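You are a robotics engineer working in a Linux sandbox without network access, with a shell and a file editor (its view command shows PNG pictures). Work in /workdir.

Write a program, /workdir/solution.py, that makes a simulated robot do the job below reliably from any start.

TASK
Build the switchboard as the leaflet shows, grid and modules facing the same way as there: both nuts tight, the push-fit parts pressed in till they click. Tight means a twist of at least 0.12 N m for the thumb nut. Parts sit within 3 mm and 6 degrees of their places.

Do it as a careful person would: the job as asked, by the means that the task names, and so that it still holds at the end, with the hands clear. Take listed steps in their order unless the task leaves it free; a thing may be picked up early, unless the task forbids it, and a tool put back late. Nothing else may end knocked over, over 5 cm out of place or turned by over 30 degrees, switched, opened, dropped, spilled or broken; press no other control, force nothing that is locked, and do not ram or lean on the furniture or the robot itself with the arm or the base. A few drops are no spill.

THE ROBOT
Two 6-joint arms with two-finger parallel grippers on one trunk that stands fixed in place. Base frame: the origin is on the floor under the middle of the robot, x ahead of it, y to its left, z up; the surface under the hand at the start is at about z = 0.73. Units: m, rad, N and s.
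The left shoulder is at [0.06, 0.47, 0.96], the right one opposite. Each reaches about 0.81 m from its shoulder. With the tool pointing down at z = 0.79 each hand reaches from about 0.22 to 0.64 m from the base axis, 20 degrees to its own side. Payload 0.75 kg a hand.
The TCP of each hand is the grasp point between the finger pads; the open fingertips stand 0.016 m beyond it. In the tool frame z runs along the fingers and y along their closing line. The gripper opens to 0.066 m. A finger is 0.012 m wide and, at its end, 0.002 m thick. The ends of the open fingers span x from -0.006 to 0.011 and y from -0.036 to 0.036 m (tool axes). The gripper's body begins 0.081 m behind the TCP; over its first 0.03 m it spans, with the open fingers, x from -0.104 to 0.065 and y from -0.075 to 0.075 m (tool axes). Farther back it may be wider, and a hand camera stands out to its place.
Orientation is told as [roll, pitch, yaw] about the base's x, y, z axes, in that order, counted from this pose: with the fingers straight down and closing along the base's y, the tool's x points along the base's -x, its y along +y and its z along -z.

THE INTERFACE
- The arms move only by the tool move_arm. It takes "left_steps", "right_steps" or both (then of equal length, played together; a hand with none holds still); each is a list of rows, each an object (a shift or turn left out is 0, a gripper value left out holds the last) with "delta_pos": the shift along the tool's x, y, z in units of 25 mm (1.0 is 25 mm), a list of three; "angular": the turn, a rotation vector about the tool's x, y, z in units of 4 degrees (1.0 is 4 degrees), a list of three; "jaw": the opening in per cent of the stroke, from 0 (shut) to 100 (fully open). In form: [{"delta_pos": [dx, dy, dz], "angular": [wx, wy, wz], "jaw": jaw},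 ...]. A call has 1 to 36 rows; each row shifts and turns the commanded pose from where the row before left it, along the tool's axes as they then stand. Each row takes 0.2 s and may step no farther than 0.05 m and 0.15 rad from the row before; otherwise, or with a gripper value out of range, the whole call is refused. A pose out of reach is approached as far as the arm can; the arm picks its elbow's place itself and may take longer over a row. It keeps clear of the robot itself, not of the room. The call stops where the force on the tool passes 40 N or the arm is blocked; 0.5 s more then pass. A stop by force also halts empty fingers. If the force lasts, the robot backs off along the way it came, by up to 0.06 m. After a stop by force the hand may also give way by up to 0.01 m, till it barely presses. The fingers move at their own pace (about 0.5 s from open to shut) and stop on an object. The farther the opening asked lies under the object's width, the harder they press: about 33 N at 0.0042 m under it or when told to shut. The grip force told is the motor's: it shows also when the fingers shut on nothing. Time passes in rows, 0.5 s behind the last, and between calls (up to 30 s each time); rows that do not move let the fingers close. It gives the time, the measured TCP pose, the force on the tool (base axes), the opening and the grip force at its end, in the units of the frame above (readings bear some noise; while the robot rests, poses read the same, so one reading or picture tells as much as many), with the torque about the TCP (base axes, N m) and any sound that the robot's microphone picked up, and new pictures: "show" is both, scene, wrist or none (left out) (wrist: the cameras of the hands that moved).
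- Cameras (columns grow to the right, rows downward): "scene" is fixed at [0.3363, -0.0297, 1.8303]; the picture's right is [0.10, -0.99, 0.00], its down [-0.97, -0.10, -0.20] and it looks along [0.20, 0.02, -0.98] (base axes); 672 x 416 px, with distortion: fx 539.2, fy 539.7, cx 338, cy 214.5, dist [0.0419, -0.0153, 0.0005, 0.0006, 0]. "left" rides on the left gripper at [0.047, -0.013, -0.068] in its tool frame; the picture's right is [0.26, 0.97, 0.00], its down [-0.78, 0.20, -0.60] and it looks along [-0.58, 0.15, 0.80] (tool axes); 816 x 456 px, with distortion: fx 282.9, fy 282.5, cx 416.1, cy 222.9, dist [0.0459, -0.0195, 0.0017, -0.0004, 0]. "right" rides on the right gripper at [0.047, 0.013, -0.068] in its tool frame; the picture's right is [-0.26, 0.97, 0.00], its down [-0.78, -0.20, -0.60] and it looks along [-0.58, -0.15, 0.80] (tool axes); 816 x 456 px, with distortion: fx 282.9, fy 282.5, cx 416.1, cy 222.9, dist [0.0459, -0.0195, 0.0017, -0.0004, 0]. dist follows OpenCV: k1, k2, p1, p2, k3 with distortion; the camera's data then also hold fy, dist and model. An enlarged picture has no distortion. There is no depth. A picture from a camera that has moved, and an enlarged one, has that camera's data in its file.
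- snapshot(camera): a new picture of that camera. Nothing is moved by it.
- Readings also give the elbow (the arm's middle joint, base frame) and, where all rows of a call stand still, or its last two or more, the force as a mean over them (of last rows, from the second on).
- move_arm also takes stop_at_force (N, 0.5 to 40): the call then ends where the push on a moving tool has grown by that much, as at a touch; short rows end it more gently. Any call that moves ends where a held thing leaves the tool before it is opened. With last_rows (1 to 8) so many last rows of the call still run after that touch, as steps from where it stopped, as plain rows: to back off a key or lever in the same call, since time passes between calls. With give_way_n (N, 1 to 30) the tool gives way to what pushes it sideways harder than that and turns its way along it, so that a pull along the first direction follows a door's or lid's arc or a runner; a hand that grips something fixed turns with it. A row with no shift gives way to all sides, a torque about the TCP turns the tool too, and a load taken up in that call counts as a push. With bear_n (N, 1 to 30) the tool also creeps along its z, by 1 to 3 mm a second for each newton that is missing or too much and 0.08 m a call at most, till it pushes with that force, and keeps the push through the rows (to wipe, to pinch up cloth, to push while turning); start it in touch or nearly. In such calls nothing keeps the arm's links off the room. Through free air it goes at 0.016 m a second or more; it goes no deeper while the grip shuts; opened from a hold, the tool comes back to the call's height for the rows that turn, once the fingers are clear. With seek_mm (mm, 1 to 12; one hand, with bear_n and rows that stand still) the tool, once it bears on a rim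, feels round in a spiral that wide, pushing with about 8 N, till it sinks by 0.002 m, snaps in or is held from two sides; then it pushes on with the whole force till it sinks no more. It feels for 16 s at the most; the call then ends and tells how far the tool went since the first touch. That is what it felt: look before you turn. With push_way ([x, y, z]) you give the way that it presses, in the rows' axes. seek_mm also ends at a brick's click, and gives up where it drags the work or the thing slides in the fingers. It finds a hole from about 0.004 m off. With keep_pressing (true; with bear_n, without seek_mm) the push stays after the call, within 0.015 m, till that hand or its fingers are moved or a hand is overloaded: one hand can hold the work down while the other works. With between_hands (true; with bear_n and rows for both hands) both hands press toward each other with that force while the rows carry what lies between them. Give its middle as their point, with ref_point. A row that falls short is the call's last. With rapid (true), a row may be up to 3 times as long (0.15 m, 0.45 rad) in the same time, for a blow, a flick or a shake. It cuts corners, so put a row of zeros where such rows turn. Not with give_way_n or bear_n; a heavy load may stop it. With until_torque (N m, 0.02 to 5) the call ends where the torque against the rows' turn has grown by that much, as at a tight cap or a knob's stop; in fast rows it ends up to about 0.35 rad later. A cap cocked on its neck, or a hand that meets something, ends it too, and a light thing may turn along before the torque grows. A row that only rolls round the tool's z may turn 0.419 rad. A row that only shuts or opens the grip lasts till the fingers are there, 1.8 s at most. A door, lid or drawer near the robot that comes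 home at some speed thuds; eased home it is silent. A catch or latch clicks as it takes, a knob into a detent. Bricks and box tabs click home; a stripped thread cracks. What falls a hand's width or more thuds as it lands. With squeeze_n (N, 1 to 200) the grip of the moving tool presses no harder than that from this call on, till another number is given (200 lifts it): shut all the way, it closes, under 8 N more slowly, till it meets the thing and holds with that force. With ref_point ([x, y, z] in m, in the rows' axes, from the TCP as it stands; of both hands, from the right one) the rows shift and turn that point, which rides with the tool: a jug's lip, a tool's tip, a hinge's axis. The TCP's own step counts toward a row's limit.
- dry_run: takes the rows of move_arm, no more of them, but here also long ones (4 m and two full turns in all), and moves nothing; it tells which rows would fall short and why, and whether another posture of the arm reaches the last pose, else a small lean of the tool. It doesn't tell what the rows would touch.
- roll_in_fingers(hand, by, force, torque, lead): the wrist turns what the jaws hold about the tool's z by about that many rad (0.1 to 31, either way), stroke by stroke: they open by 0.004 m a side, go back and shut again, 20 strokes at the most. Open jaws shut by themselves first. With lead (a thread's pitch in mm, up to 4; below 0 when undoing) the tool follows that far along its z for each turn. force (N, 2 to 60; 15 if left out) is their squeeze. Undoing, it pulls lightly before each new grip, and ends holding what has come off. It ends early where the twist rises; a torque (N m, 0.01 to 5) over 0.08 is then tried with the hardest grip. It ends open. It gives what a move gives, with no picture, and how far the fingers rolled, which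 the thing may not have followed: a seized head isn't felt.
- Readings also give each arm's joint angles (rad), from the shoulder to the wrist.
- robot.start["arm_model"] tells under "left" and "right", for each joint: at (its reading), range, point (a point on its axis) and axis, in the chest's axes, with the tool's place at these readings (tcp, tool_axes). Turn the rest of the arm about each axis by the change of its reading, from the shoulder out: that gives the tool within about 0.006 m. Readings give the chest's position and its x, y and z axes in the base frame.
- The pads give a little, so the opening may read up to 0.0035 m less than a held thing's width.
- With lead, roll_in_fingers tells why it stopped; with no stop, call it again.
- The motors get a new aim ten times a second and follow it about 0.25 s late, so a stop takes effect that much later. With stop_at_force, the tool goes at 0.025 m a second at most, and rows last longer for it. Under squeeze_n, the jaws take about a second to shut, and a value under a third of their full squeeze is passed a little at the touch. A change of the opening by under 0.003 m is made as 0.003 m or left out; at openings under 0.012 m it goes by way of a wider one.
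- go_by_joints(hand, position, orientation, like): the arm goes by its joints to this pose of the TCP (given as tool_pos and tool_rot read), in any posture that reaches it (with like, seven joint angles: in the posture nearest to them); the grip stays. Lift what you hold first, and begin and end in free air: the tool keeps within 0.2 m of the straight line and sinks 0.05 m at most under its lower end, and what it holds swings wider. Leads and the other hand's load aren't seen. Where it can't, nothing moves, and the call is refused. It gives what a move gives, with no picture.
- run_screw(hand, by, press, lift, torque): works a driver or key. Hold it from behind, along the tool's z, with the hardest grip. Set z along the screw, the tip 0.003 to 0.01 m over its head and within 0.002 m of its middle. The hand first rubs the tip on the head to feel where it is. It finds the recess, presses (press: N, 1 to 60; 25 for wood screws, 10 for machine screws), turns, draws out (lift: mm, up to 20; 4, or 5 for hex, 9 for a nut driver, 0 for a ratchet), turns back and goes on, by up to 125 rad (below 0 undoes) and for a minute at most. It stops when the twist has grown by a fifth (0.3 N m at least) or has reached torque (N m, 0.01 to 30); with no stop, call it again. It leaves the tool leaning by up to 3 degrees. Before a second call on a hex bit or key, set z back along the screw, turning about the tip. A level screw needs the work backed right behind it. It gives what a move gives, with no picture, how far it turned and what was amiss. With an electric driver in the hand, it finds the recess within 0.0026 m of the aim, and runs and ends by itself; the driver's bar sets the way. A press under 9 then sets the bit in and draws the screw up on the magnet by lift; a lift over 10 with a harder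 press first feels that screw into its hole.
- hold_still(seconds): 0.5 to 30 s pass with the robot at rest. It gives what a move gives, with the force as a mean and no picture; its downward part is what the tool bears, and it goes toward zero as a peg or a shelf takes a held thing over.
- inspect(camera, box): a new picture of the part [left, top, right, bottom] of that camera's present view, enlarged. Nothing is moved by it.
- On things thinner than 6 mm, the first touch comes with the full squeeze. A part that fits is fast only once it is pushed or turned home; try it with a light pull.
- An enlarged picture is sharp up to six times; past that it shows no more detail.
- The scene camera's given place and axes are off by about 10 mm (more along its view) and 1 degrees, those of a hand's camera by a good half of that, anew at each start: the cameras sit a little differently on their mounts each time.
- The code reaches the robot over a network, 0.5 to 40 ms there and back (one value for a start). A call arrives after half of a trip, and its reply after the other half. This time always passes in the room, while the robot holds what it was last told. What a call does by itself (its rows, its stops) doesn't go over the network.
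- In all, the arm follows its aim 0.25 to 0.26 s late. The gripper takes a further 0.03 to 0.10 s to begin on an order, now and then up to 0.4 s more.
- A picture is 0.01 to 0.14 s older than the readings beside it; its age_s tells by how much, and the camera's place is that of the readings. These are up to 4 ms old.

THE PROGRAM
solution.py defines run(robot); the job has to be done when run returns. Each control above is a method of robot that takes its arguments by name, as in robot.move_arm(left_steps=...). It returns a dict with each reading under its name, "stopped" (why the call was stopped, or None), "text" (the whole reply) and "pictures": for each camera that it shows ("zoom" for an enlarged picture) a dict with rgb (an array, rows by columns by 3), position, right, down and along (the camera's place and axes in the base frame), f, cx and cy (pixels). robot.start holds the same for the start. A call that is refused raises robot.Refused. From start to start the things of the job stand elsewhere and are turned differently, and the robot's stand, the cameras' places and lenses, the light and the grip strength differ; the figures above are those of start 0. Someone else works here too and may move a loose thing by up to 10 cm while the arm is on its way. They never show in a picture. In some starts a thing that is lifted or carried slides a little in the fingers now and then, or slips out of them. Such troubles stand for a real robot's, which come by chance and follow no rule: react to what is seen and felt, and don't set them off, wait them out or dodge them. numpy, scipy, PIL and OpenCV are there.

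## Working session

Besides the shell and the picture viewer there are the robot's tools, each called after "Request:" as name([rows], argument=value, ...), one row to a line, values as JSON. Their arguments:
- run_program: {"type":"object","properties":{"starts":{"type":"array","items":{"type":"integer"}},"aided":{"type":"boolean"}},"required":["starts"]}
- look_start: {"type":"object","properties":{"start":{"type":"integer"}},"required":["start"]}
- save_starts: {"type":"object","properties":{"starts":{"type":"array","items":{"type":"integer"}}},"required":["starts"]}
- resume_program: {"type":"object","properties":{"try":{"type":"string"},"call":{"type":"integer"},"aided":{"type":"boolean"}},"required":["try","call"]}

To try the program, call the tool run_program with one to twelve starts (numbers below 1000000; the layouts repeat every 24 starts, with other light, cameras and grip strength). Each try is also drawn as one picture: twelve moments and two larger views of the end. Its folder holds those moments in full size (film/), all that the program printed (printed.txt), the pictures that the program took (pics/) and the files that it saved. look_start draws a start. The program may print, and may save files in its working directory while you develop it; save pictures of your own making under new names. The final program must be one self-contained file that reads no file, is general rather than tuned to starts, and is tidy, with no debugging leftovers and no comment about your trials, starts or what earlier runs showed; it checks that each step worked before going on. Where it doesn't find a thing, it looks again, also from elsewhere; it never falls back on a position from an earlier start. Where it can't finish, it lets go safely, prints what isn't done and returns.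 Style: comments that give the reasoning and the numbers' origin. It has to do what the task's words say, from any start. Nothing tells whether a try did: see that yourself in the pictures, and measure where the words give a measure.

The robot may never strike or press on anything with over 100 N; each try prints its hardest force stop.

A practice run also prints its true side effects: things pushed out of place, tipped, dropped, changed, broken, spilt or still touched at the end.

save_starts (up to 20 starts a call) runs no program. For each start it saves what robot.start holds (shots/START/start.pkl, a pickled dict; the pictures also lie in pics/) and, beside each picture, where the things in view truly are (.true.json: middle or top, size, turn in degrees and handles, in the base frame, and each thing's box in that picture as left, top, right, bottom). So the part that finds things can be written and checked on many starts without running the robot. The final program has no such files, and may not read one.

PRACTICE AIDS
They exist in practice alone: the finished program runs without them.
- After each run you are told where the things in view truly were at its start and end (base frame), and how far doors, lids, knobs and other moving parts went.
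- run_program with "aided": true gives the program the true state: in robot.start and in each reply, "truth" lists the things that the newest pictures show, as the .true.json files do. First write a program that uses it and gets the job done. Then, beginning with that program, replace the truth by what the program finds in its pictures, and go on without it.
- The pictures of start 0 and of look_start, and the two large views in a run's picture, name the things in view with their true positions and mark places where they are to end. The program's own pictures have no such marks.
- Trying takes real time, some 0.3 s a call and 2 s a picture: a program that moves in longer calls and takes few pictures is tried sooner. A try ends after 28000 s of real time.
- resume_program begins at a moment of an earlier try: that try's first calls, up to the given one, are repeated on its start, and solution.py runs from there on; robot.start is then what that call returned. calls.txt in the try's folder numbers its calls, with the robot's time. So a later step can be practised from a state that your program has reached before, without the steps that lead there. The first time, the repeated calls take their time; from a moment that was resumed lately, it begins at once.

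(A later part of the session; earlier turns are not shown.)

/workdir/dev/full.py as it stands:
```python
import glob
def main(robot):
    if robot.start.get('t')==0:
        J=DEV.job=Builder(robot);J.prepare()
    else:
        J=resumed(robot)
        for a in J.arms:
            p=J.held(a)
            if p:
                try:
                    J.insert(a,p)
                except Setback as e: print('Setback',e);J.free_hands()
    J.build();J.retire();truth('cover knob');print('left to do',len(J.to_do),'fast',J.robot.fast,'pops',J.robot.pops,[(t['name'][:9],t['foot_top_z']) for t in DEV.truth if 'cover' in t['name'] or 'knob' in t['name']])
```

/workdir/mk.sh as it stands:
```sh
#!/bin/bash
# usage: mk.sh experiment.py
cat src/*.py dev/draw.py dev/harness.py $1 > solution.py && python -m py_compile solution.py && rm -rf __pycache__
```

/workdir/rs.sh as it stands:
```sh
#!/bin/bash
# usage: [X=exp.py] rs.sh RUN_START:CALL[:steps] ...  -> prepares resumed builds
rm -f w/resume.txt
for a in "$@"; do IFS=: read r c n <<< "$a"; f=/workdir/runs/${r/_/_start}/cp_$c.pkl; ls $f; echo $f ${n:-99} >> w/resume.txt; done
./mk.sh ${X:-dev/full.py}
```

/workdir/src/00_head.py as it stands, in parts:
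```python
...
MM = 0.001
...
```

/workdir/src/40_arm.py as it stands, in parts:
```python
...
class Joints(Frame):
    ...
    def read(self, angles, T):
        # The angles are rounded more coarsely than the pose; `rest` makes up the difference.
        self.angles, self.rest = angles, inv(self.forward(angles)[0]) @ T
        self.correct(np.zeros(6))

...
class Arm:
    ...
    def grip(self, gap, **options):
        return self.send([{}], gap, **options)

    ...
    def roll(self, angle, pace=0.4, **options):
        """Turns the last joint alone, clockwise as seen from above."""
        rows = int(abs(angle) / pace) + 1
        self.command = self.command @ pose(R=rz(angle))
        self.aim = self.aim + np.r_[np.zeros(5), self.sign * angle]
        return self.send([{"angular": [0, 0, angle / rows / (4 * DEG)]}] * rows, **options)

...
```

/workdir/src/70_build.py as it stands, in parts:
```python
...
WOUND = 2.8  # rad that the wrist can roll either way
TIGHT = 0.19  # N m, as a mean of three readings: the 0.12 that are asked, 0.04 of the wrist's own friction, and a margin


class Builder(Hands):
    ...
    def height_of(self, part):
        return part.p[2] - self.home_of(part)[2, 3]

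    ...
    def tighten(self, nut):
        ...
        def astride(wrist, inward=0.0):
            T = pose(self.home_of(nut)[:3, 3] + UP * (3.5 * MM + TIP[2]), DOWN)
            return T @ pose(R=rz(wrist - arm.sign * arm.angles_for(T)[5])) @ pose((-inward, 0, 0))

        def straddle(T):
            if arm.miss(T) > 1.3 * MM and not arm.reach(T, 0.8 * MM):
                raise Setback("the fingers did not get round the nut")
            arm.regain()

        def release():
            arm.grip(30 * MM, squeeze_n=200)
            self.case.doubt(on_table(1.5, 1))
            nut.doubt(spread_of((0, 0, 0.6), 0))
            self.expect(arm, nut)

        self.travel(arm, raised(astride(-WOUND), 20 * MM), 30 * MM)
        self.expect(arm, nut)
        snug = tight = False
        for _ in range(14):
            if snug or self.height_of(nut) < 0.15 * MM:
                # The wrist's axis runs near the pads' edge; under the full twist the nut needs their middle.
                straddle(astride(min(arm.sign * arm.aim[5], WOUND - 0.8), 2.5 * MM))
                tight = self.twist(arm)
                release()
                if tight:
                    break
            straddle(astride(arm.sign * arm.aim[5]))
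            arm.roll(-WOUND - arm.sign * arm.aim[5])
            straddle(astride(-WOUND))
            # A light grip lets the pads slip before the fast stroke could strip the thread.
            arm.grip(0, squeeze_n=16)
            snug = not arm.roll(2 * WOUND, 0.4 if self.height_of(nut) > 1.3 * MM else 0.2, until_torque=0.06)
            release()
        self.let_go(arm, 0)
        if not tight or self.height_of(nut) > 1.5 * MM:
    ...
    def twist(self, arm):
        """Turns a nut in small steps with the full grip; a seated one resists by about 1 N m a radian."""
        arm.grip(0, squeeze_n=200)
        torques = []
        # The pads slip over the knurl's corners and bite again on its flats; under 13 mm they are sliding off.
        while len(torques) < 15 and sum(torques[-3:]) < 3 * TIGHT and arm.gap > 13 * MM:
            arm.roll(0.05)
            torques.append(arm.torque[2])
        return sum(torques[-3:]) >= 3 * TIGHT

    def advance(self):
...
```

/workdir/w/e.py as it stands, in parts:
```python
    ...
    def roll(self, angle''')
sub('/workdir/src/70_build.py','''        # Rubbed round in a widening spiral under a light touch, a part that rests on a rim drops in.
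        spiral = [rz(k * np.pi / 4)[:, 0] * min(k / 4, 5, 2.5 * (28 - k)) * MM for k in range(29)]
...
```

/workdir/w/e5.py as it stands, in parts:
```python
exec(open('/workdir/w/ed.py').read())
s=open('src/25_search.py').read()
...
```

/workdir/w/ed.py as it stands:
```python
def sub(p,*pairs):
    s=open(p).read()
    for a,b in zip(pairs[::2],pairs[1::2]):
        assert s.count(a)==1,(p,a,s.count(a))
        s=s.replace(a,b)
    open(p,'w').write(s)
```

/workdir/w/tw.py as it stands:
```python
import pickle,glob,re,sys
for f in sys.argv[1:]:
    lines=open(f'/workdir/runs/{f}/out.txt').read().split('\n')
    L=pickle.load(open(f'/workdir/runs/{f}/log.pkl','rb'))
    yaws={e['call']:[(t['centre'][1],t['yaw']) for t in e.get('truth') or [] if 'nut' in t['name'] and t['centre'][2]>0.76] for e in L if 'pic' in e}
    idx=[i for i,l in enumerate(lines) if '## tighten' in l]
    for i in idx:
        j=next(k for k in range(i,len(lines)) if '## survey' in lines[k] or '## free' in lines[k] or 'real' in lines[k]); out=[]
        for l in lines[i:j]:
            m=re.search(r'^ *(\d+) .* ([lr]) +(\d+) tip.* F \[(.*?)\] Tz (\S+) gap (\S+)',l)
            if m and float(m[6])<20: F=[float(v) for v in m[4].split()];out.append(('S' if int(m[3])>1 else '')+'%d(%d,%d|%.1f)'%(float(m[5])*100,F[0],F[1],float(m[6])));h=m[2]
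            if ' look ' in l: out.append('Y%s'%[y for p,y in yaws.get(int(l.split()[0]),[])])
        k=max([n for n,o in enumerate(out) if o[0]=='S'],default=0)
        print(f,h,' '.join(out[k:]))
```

```bash
cd /workdir && python w/tw.py $(cd runs; ls -d 04[2-7]_start* | while read d; do [ -f $d/log.pkl ] && echo $d; done) 2>&1 | cut -c1-260 | head -70
```

```text
042_start64 r S-1(1,0|13.9) Y[-79.0] -4(0,0|13.9) 16(-1,-2|13.9) 22(-1,-2|13.9) 25(-1,-1|13.9) Y[-84.0]
042_start64 l S1(0,-1|13.9) Y[-117.0, -84.0] Y[-117.0, -84.0] 1(1,0|13.9) 8(-1,2|13.9) 15(-1,1|13.9) 20(-1,2|13.9) 26(-2,3|13.9) Y[-126.0, -84.0]
042_start65 r S-5(0,0|14.0) Y[-24.0] -10(0,1|13.8) 13(-1,-1|13.8) 17(-1,-2|13.8) 16(-2,-3|13.8) 20(-2,-4|13.8) 28(-2,-2|14.0) Y[-35.0]
042_start65 l S2(1,0|14.0) Y[-33.0, -37.0] -3(1,0|13.8) 12(0,-1|13.8) 13(0,0|13.8) 12(0,1|13.8) 21(0,1|13.8) 21(1,0|13.8) 22(0,0|13.8) Y[-33.0, -51.0]
042_start66 r S3(0,0|14.1) Y[-45.0] -1(0,1|14.1) 7(-1,0|13.9) 10(0,-1|13.9) 19(0,0|13.9) 26(0,1|13.9) 24(-3,-1|13.9) Y[-50.0]
042_start66 l S-1(0,0|14.3) Y[-64.0, -50.0] -3(0,0|13.9) 8(0,0|13.9) 19(0,0|13.9) 18(-2,0|13.9) 20(-2,1|13.9) Y[-71.0, -50.0]
042_start67 r S0(0,-1|14.0) Y[-115.0] 2(-1,-1|14.8) 19(-1,0|14.8) 21(-1,-1|14.8) 18(0,0|14.8) Y[-119.0]
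042_start67 l S3(0,0|14.2) Y[-107.0, -118.0] 1(0,-1|14.2) 2(0,-1|14.0) 7(0,0|14.0) 17(0,1|14.0) 18(0,1|14.0) 20(0,0|14.0) 25(1,0|14.0) Y[-114.0, -118.0]
042_start68 r S2(0,0|14.2) Y[-153.0] 1(-1,0|13.9) 11(0,0|13.9) 15(0,-3|13.9) 20(-2,-4|13.9) 17(-1,-3|13.9) 21(-3,-2|14.0) Y[-165.0]
042_start68 l S0(0,0|14.2) Y[-163.0, -124.0] -5(0,0|14.8) 17(0,1|14.8) 19(-1,2|14.8) 19(0,2|14.8) 10(-1,1|14.8) 9(-1,3|14.6) 5(-1,2|14.5) -1(-1,0|14.3) 1(-1,2|14.2) 3(-1,2|14.0) 13(0,1|13.9) 16(0,1|13.9) 24(-1,3|13.9) 27(0,1|14.0) Y[-163.0, -134.0]
042_start69 r S2(0,0|14.0) Y[-45.0] 2(0,1|13.9) 13(-1,0|13.9) 15(0,-1|13.9) 19(-1,0|13.9) 17(-1,-1|14.0) 26(0,0|14.0) Y[-55.0]
042_start69 l S-2(0,0|14.2) Y[-52.0, -55.0] 0(0,0|14.0) 14(-1,0|14.0) 19(-1,2|14.0) 14(0,0|14.0) 26(0,0|14.0) Y[-62.0, -55.0]
044_start108 r S-1(0,-2|14.2) Y[-8.0] 4(0,0|14.1) 12(-1,-2|13.9) 19(-1,-3|13.9) 23(-1,-2|14.1) 25(0,-2|14.1) Y[-13.0]
044_start108 l S4(0,0|14.1) Y[-13.0, -91.0] 0(0,0|13.9) 13(0,-1|13.9) 14(0,0|13.9) 25(-1,1|14.1) 22(0,0|14.1) Y[-13.0, -98.0]
044_start109 r S7(0,0|14.0) Y[-98.0] -3(0,-1|14.0) 16(-1,-1|14.0) 21(-1,-1|14.0) 22(-2,-2|14.0) Y[-101.0]
044_start109 l S-1(0,-1|14.0) Y[-81.0, -100.0] -1(-1,1|14.0) 16(-1,2|14.0) 17(-1,2|14.0) 18(-2,1|14.0) 21(-2,3|14.0) 24(-3,2|14.0) Y[-93.0, -100.0]
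044_start110 r S0(-1,0|14.2) Y[16.0] 0(0,0|14.0) 10(-1,-1|14.0) 18(-1,-3|14.0) 15(-1,-3|14.0) 22(-2,-1|14.0) 27(-2,-2|14.0) Y[6.0]
044_start110 l S0(0,0|14.2) Y[-26.0, 6.0] -2(1,-1|14.0) 14(0,0|14.0) 13(-1,1|14.0) 17(0,0|14.0) 21(-1,0|14.0) 27(0,1|14.0) Y[-35.0, 6.0]
044_start112 r S-2(0,0|14.1) Y[-64.0] 6(0,0|13.9) 16(0,-1|13.9) 23(-1,-1|14.1) 20(-1,-3|14.1) Y[-70.0]
044_start112 l S2(0,-1|14.1) Y[-20.0, -68.0] -1(0,0|13.9) 16(-1,0|13.9) 16(-1,1|13.9) 21(-2,0|13.9) 24(-1,1|14.1) Y[-29.0, -69.0]
044_start113 r S-2(1,0|14.2) Y[-77.0] 7(0,0|14.2) 10(-1,-1|14.2) 15(-1,-2|14.2) 19(0,0|14.2) 24(0,-1|14.2) Y[-87.0]
044_start113 l S4(0,0|14.2) Y[-91.0, -86.0] -2(0,-1|13.9) 14(0,0|13.9) 18(-1,1|13.9) 21(-1,2|13.9) 21(-2,4|13.9) Y[-99.0, -86.0]
045_start108 r S3(0,-1|14.1) Y[] -5(0,0|14.1) 17(-1,-1|13.9) 20(-2,-3|14.1) 21(-1,-1|14.1) Y[]
045_start108 l S4(-1,0|14.2) Y[-8.0, -80.0] 2(-1,0|13.9) 12(0,1|13.9) 19(0,0|13.9) 19(0,0|13.9) 21(0,0|13.9) Y[-8.0, -88.0]
045_start111 r S-1(0,0|14.2) Y[-91.0] -1(1,2|13.9) 12(-1,-1|13.9) 11(0,-1|13.9) 17(-1,-2|13.9) 19(-1,-2|13.9) 19(-1,-3|13.9) 30(-2,-4|13.9) Y[-105.0]
045_start111 l S3(0,0|14.2) Y[-104.0, -61.0] -3(0,0|14.2) 3(0,0|13.9) 10(0,1|13.9) 20(0,1|13.9) 23(0,0|13.9) 25(-1,0|13.9) Y[-104.0, -66.0]
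045_start112 r S-4(0,0|14.3) Y[-83.0] -1(0,0|13.9) 23(0,0|13.9) 18(-1,0|13.9) 22(0,0|14.1) Y[-89.0]
045_start112 l S1(0,0|14.1) Y[-28.0, -89.0] -1(1,0|13.9) 18(-1,1|13.9) 18(0,2|13.9) 20(-2,3|13.9) 24(-1,2|14.1) Y[-37.0, -89.0]
045_start113 r S7(1,0|14.2) Y[-14.0] 1(0,0|13.9) 17(-1,-2|13.9) 18(-1,-3|13.9) 25(-1,-3|13.9) Y[-21.0]
045_start113 l S-2(0,0|14.2) Y[-4.0, -21.0] -3(0,0|13.9) 8(-1,1|13.9) 18(0,2|13.9) 21(-1,1|13.9) 23(0,4|13.9) Y[-9.0, -21.0]
045_start114 r S-2(0,0|14.0) Y[-49.0] -4(1,0|14.4) 4(0,0|14.0) -1(0,0|14.0) 8(0,0|14.0) 17(0,0|14.0) 19(0,0|14.0) 25(-1,0|14.0) Y[-53.0]
045_start114 l S-2(1,-1|14.0) Y[-60.0, -53.0] -1(0,0|14.0) 16(-1,0|14.0) 13(0,0|14.0) 16(0,0|14.0) 21(0,0|14.0) 23(0,0|14.0) Y[-72.0, -53.0]
045_start115 r S1(-2,0|14.0) Y[-43.0] 4(0,0|14.0) 28(-1,-2|14.4) 25(0,-1|14.4) 27(-1,-2|14.8) Y[-43.0]
045_start115 l S2(-1,1|14.0) Y[-62.0, -44.0] 2(0,0|14.0) 7(-1,1|14.0) 14(-1,1|14.0) 14(-2,2|14.0) 15(-1,2|14.0) 12(-2,0|14.0) 27(-2,3|14.0) 25(-2,2|14.0) Y[-79.0, -44.0]
045_start116 r S0(0,-2|14.2) Y[-35.0] 2(-1,-1|13.9) 19(-1,-2|13.9) 21(-2,-2|13.9) 27(-2,-1|13.9) Y[-40.0]
045_start116 l S-3(-1,0|14.2) Y[-128.0, -39.0] 3(-1,1|13.9) 17(-2,2|13.9) 20(-1,2|13.9) 22(-1,2|13.9) Y[-132.0, -39.0]
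045_start117 r S0(0,1|14.2) Y[-87.0] -4(0,0|13.9) 0(-1,-1|13.9) 1(0,0|13.9) 12(0,0|13.9) 4(0,0|13.9) 11(1,0|13.9) 12(-1,0|13.9) 18(0,0|13.9) 17(0,-1|13.9) 24(0,-1|13.9) Y[-108.0]
045_start117 l S4(0,-1|14.2) Y[155.0, -107.0] -4(0,0|13.9) 9(0,1|13.9) 16(0,-1|13.9) 17(0,0|13.9) 21(1,0|13.9) 28(0,1|13.9) Y[148.0, -107.0]
046_start113 r S0(0,0|14.2) Y[-15.0] 6(0,0|13.9) 17(0,-1|13.9) 21(-1,0|13.9) 27(-1,-3|13.9) Y[-22.0]
046_start113 l S-1(0,0|14.2) Y[8.0, -20.0] 3(0,-1|13.9) 12(0,1|13.9) 16(0,1|13.9) 20(0,1|13.9) 14(-1,1|13.9) 23(0,1|13.9) Y[-5.0, -21.0]
046_start114 r S-1(1,0|14.0) Y[-48.0] -8(0,1|14.4) -4(0,-1|14.0) 3(0,0|14.0) 12(-1,0|14.0) 16(0,0|14.0) 21(-1,0|14.0) 26(0,0|14.0) Y[-54.0]
046_start114 l S1(0,0|14.0) Y[-50.0, -52.0] -1(0,-1|14.0) 14(0,0|14.0) 12(0,0|14.0) 19(-1,1|14.0) 20(-1,0|14.0) 22(0,1|14.0) Y[-61.0, -52.0]
046_start118 r S4(0,1|14.1) Y[-82.0] 3(0,-1|14.1) 17(-1,-1|14.1) 21(-1,-1|14.1) 27(-1,-1|14.1) Y[-87.0]
046_start118 l S-1(1,-1|14.1) Y[-120.0, -87.0] -2(0,1|14.1) 13(0,0|14.1) 9(0,0|14.1) 19(0,0|14.1) 22(0,0|14.1) 25(0,0|14.1) Y[-127.0, -87.0]
046_start119 r S2(1,0|14.2) Y[-123.0] 5(1,0|14.2) 16(0,-1|14.2) 18(-2,0|14.2) 25(-1,0|14.2) Y[-130.0]
046_start119 l S3(0,-1|14.2) Y[-111.0, -130.0] -1(0,1|14.4) 6(0,0|14.4) -6(0,1|14.2) 5(0,0|13.9) 11(0,1|13.9) 13(-2,0|13.9) 18(1,0|13.9) 18(-1,0|13.9) 19(0,1|13.9) 23(0,0|13.9) Y[-121.0, -130.0]
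046_start120 r S-4(0,0|14.1) Y[-46.0] -6(0,-1|13.9) 15(-1,-1|13.9) 18(-1,-2|13.9) 20(-2,-3|13.9) 20(-2,-4|14.0) Y[-52.0]
046_start121 r S0(-2,0|14.2) Y[-154.0] 4(-2,-1|14.9) 17(-2,-2|14.9) 19(-2,-1|14.9) 9(-2,0|14.9) 13(-1,-1|14.9) 13(-2,0|14.5) 3(-1,-1|14.5) 2(0,-1|14.2) 3(-1,0|13.9) 9(-1,-1|13.9) 21(0,0|13.9) 26(-1,-2|13.9) 24(-1,-1|13.9) Y[-161.0]
046_start121 l S-3(0,0|14.2) Y[-161.0, -68.0] 2(0,0|13.9) 9(-1,1|13.9) 16(-1,1|13.9) 15(-1,3|13.9) 20(-1,1|13.9) 20(-1,1|13.9) 22(-1,1|13.9) Y[-161.0, -83.0]
046_start122 r S4(-1,0|14.0) Y[-169.0] 3(-1,0|14.3) 18(-1,-1|14.3) 19(-2,-1|14.3) 27(-1,-1|14.3) Y[-176.0]
046_start122 l S6(-1,1|14.0) Y[-176.0, -44.0] 4(1,-1|14.0) 17(0,1|14.0) 16(-2,3|14.0) 12(-1,2|14.0) 23(0,0|14.0) 27(0,2|14.0) Y[-176.0, -56.0]
046_start123 r S-5(1,1|14.1) Y[-27.0] 1(1,0|13.9) 18(0,0|13.9) 20(-1,-3|14.0) 17(0,-2|14.0) 25(0,-1|14.0) Y[-35.0]
046_start123 l S4(1,-2|14.2) Y[-35.0, -79.0] 3(-2,2|14.0) 12(0,0|14.0) 16(-1,1|14.0) 23(0,1|14.0) 23(0,1|14.0) Y[-35.0, -87.0]
046_start124 r S1(0,1|14.2) Y[-33.0] 5(2,0|13.9) 16(1,1|13.9) 15(-1,0|13.9) 21(0,-1|14.0) 20(-1,0|14.0) 26(-1,-2|14.0) Y[-43.0]
046_start124 l S0(-1,1|14.2) Y[-99.0, -40.0] 0(0,1|13.9) 9(-2,2|13.9) 17(-1,3|14.0) 17(-2,4|14.0) 27(-3,3|14.0) Y[-108.0, -40.0]
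046_start125 r S-5(-1,0|14.0) Y[-25.0] 0(0,-1|14.0) 8(-2,-2|14.0) 8(-2,-2|14.0) 6(-1,-2|14.0) 14(-1,-2|14.0) 20(-2,-2|14.0) 27(-1,-2|14.0) Y[-38.0]
046_start125 l S2(-3,1|14.0) Y[-15.0, -38.0] Y[-15.0, -38.0] 0(0,0|14.0) 11(0,0|14.0) 14(-1,3|14.0) 18(0,2|14.0) 18(-1,1|14.0) 23(-1,2|14.0) Y[-26.0, -38.0]
```

```bash
cd /workdir && cp -r src w/bak8 && cat > w/e1.py <<'EOF'
exec(open('/workdir/w/ed.py').read())
p='/workdir/src/70_build.py'
sub(p,'''TIGHT = 0.19  # N m, as a mean of three readings: the 0.12 that are asked, 0.04 of the wrist's own friction, and a margin
''','''# N m, each as a mean of three readings. 0.12 are asked, but the wrist reads 0.04 more than the nut gets, at times 0.1.
TIGHT, AMPLE = 0.19, 0.25
''')
sub(p,'''        snug = tight = False
        for _ in range(14):
            if snug or self.height_of(nut) < 0.15 * MM:
                # The wrist's axis runs near the pads' edge; under the full twist the nut needs their middle.
                straddle(astride(min(arm.sign * arm.aim[5], WOUND - 0.8), 2.5 * MM))
                tight = self.twist(arm)
                release()
                if tight:
                    break
''','''        snug, tight, torque = False, False, 0.0
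        for _ in range(14):
            if snug or self.height_of(nut) < 0.15 * MM:
                # The wrist's axis runs near the pads' edge; under the full twist the nut needs their middle.
                straddle(astride(min(arm.sign * arm.aim[5], WOUND - 1), 2.5 * MM))
                before, torque = torque, self.twist(arm)
                release()
                # Where the pads slip short of the ample torque, the nut has to withstand two whole twists.
                tight = torque >= AMPLE or min(before, torque) >= TIGHT
                if tight:
                    break
''')
sub(p,'''        """Turns a nut in small steps with the full grip; a seated one resists by about 1 N m a radian."""
        arm.grip(0, squeeze_n=200)
        torques = []
        # The pads slip over the knurl's corners and bite again on its flats; under 13 mm they are sliding off.
        while len(torques) < 15 and sum(torques[-3:]) < 3 * TIGHT and arm.gap > 13 * MM:
            arm.roll(0.05)
            torques.append(arm.torque[2])
        return sum(torques[-3:]) >= 3 * TIGHT
''','''        """Turns a nut with the full grip, in steps that add 0.04 N m once it is seated; gives the highest torque."""
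        arm.grip(0, squeeze_n=200)
        torques, highest = [], 0.0
        # The pads slip over the knurl's corners and bite again on its flats; under 13 mm they are sliding off.
        while len(torques) < 20 and highest < AMPLE and arm.gap > 13 * MM:
            arm.roll(0.05)
            torques.append(arm.torque[2])
            highest = max(highest, sum(torques[-3:]) / 3)
        return highest
''')
EOF
python w/e1.py && ./rs.sh 042_67:516:2
```

```text
/workdir/runs/042_start67/cp_516.pkl
```

Request:
resume_program(try="062_start67", call=516, aided=true)

```text
start 67: the program ran to its end; ended at 832 s after 305 calls; force stops 0; side effects: none; picture: runs/063_start67/film.png
truly, at the start (base frame, m): switchboard case middle [0.605, -0.004, 0.755], turned -99.0 degrees; module grid middle [0.689, 0.252, 0.737], turned -87.0 degrees; red terminal bar middle [0.443, 0.052, 0.738], turned -87.0 degrees; black terminal bar middle [0.457, -0.036, 0.738], turned -88.0 degrees; thumb nut middle [0.424, -0.11, 0.735], turned -105.0 degrees; thumb nut middle [0.486, -0.111, 0.735], turned -83.0 degrees; pilot module middle [0.587, -0.288, 0.746], turned -105.0 degrees; switch module middle [0.472, 0.264, 0.747], turned -114.0 degrees; switch module middle [0.483, 0.216, 0.747], turned -94.0 degrees; fan regulator middle [0.58, -0.183, 0.749], turned -70.0 degrees; fuse module middle [0.499, -0.333, 0.746], turned -74.0 degrees; switch module middle [0.498, 0.146, 0.747], turned -65.0 degrees; outlet module middle [0.389, 0.215, 0.745], turned -81.0 degrees; outlet module middle [0.391, 0.136, 0.745], turned -112.0 degrees; switch module middle [0.573, 0.14, 0.747], turned -95.0 degrees; regulator knob middle [0.401, -0.238, 0.737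], turned -123.0 degrees
truly, at the end (base frame, m): switchboard case middle [0.352, 0.003, 0.755], turned -91.0 degrees; module grid middle [0.353, 0.004, 0.773], turned -91.0 degrees; red terminal bar middle [0.38, 0.003, 0.748], turned -91.0 degrees; black terminal bar middle [0.324, 0.003, 0.748], turned -91.0 degrees; thumb nut middle [0.353, 0.089, 0.775], turned -80.0 degrees; thumb nut middle [0.351, -0.083, 0.775], turned -77.0 degrees; pilot module middle [0.587, -0.288, 0.746], turned -105.0 degrees; switch module middle [0.427, 0.304, 0.747], turned -60.0 degrees; switch module middle [0.327, 0.282, 0.747], turned -31.0 degrees; fan regulator middle [0.58, -0.183, 0.749], turned -70.0 degrees; fuse module middle [0.499, -0.333, 0.746], turned -74.0 degrees; switch module middle [0.446, 0.384, 0.747], turned -1.0 degrees; outlet module middle [0.389, 0.215, 0.745], turned -81.0 degrees; outlet module middle [0.288, 0.182, 0.745], turned -60.0 degrees; switch module middle [0.565, 0.424, 0.747], turned -59.0 degrees; regulator knob middle [0.401, -0.238, 0.737], turned -123.0 degrees
A part has popped loose.
It was not found; all parts within reach have stood the full push.
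enough
```

```bash
cd /workdir && python w/tw.py 063_start67; grep -n -i "crack\|heard" runs/063_start67/out.txt | head; grep -n "PRINT\|resumed" runs/063_start67/out.txt; ./mk.sh dev/full.py
```

```text
063_start67 r S1(0,0|14.2) Y[-67.0] 1(0,0|14.0) 10(0,-1|14.0) 17(0,-1|14.0) 20(-2,0|14.0) 21(0,-1|14.0) 26(0,0|14.0) 30(-1,-2|14.0) Y[-76.0]
063_start67 l S4(-1,0|14.2) Y[-63.0, -76.0] -1(0,-1|14.0) 11(0,0|14.0) 16(0,0|14.0) 18(0,-1|14.0) 20(-1,1|14.0) 24(0,0|14.0) 22(-1,0|14.0) 25(-2,1|14.0) 25(-1,0|14.0) 28(-1,0|14.2) Y[-80.0, -77.0]
1: 516    0.0 resumed /workdir/runs/042_start67/cp_516.pkl
11: 523    0.0 PRINT A part has popped loose.
12: 523    0.0 PRINT It was not found; all parts within reach have stood the full push.
306: 821  832.0 PRINT enough
```

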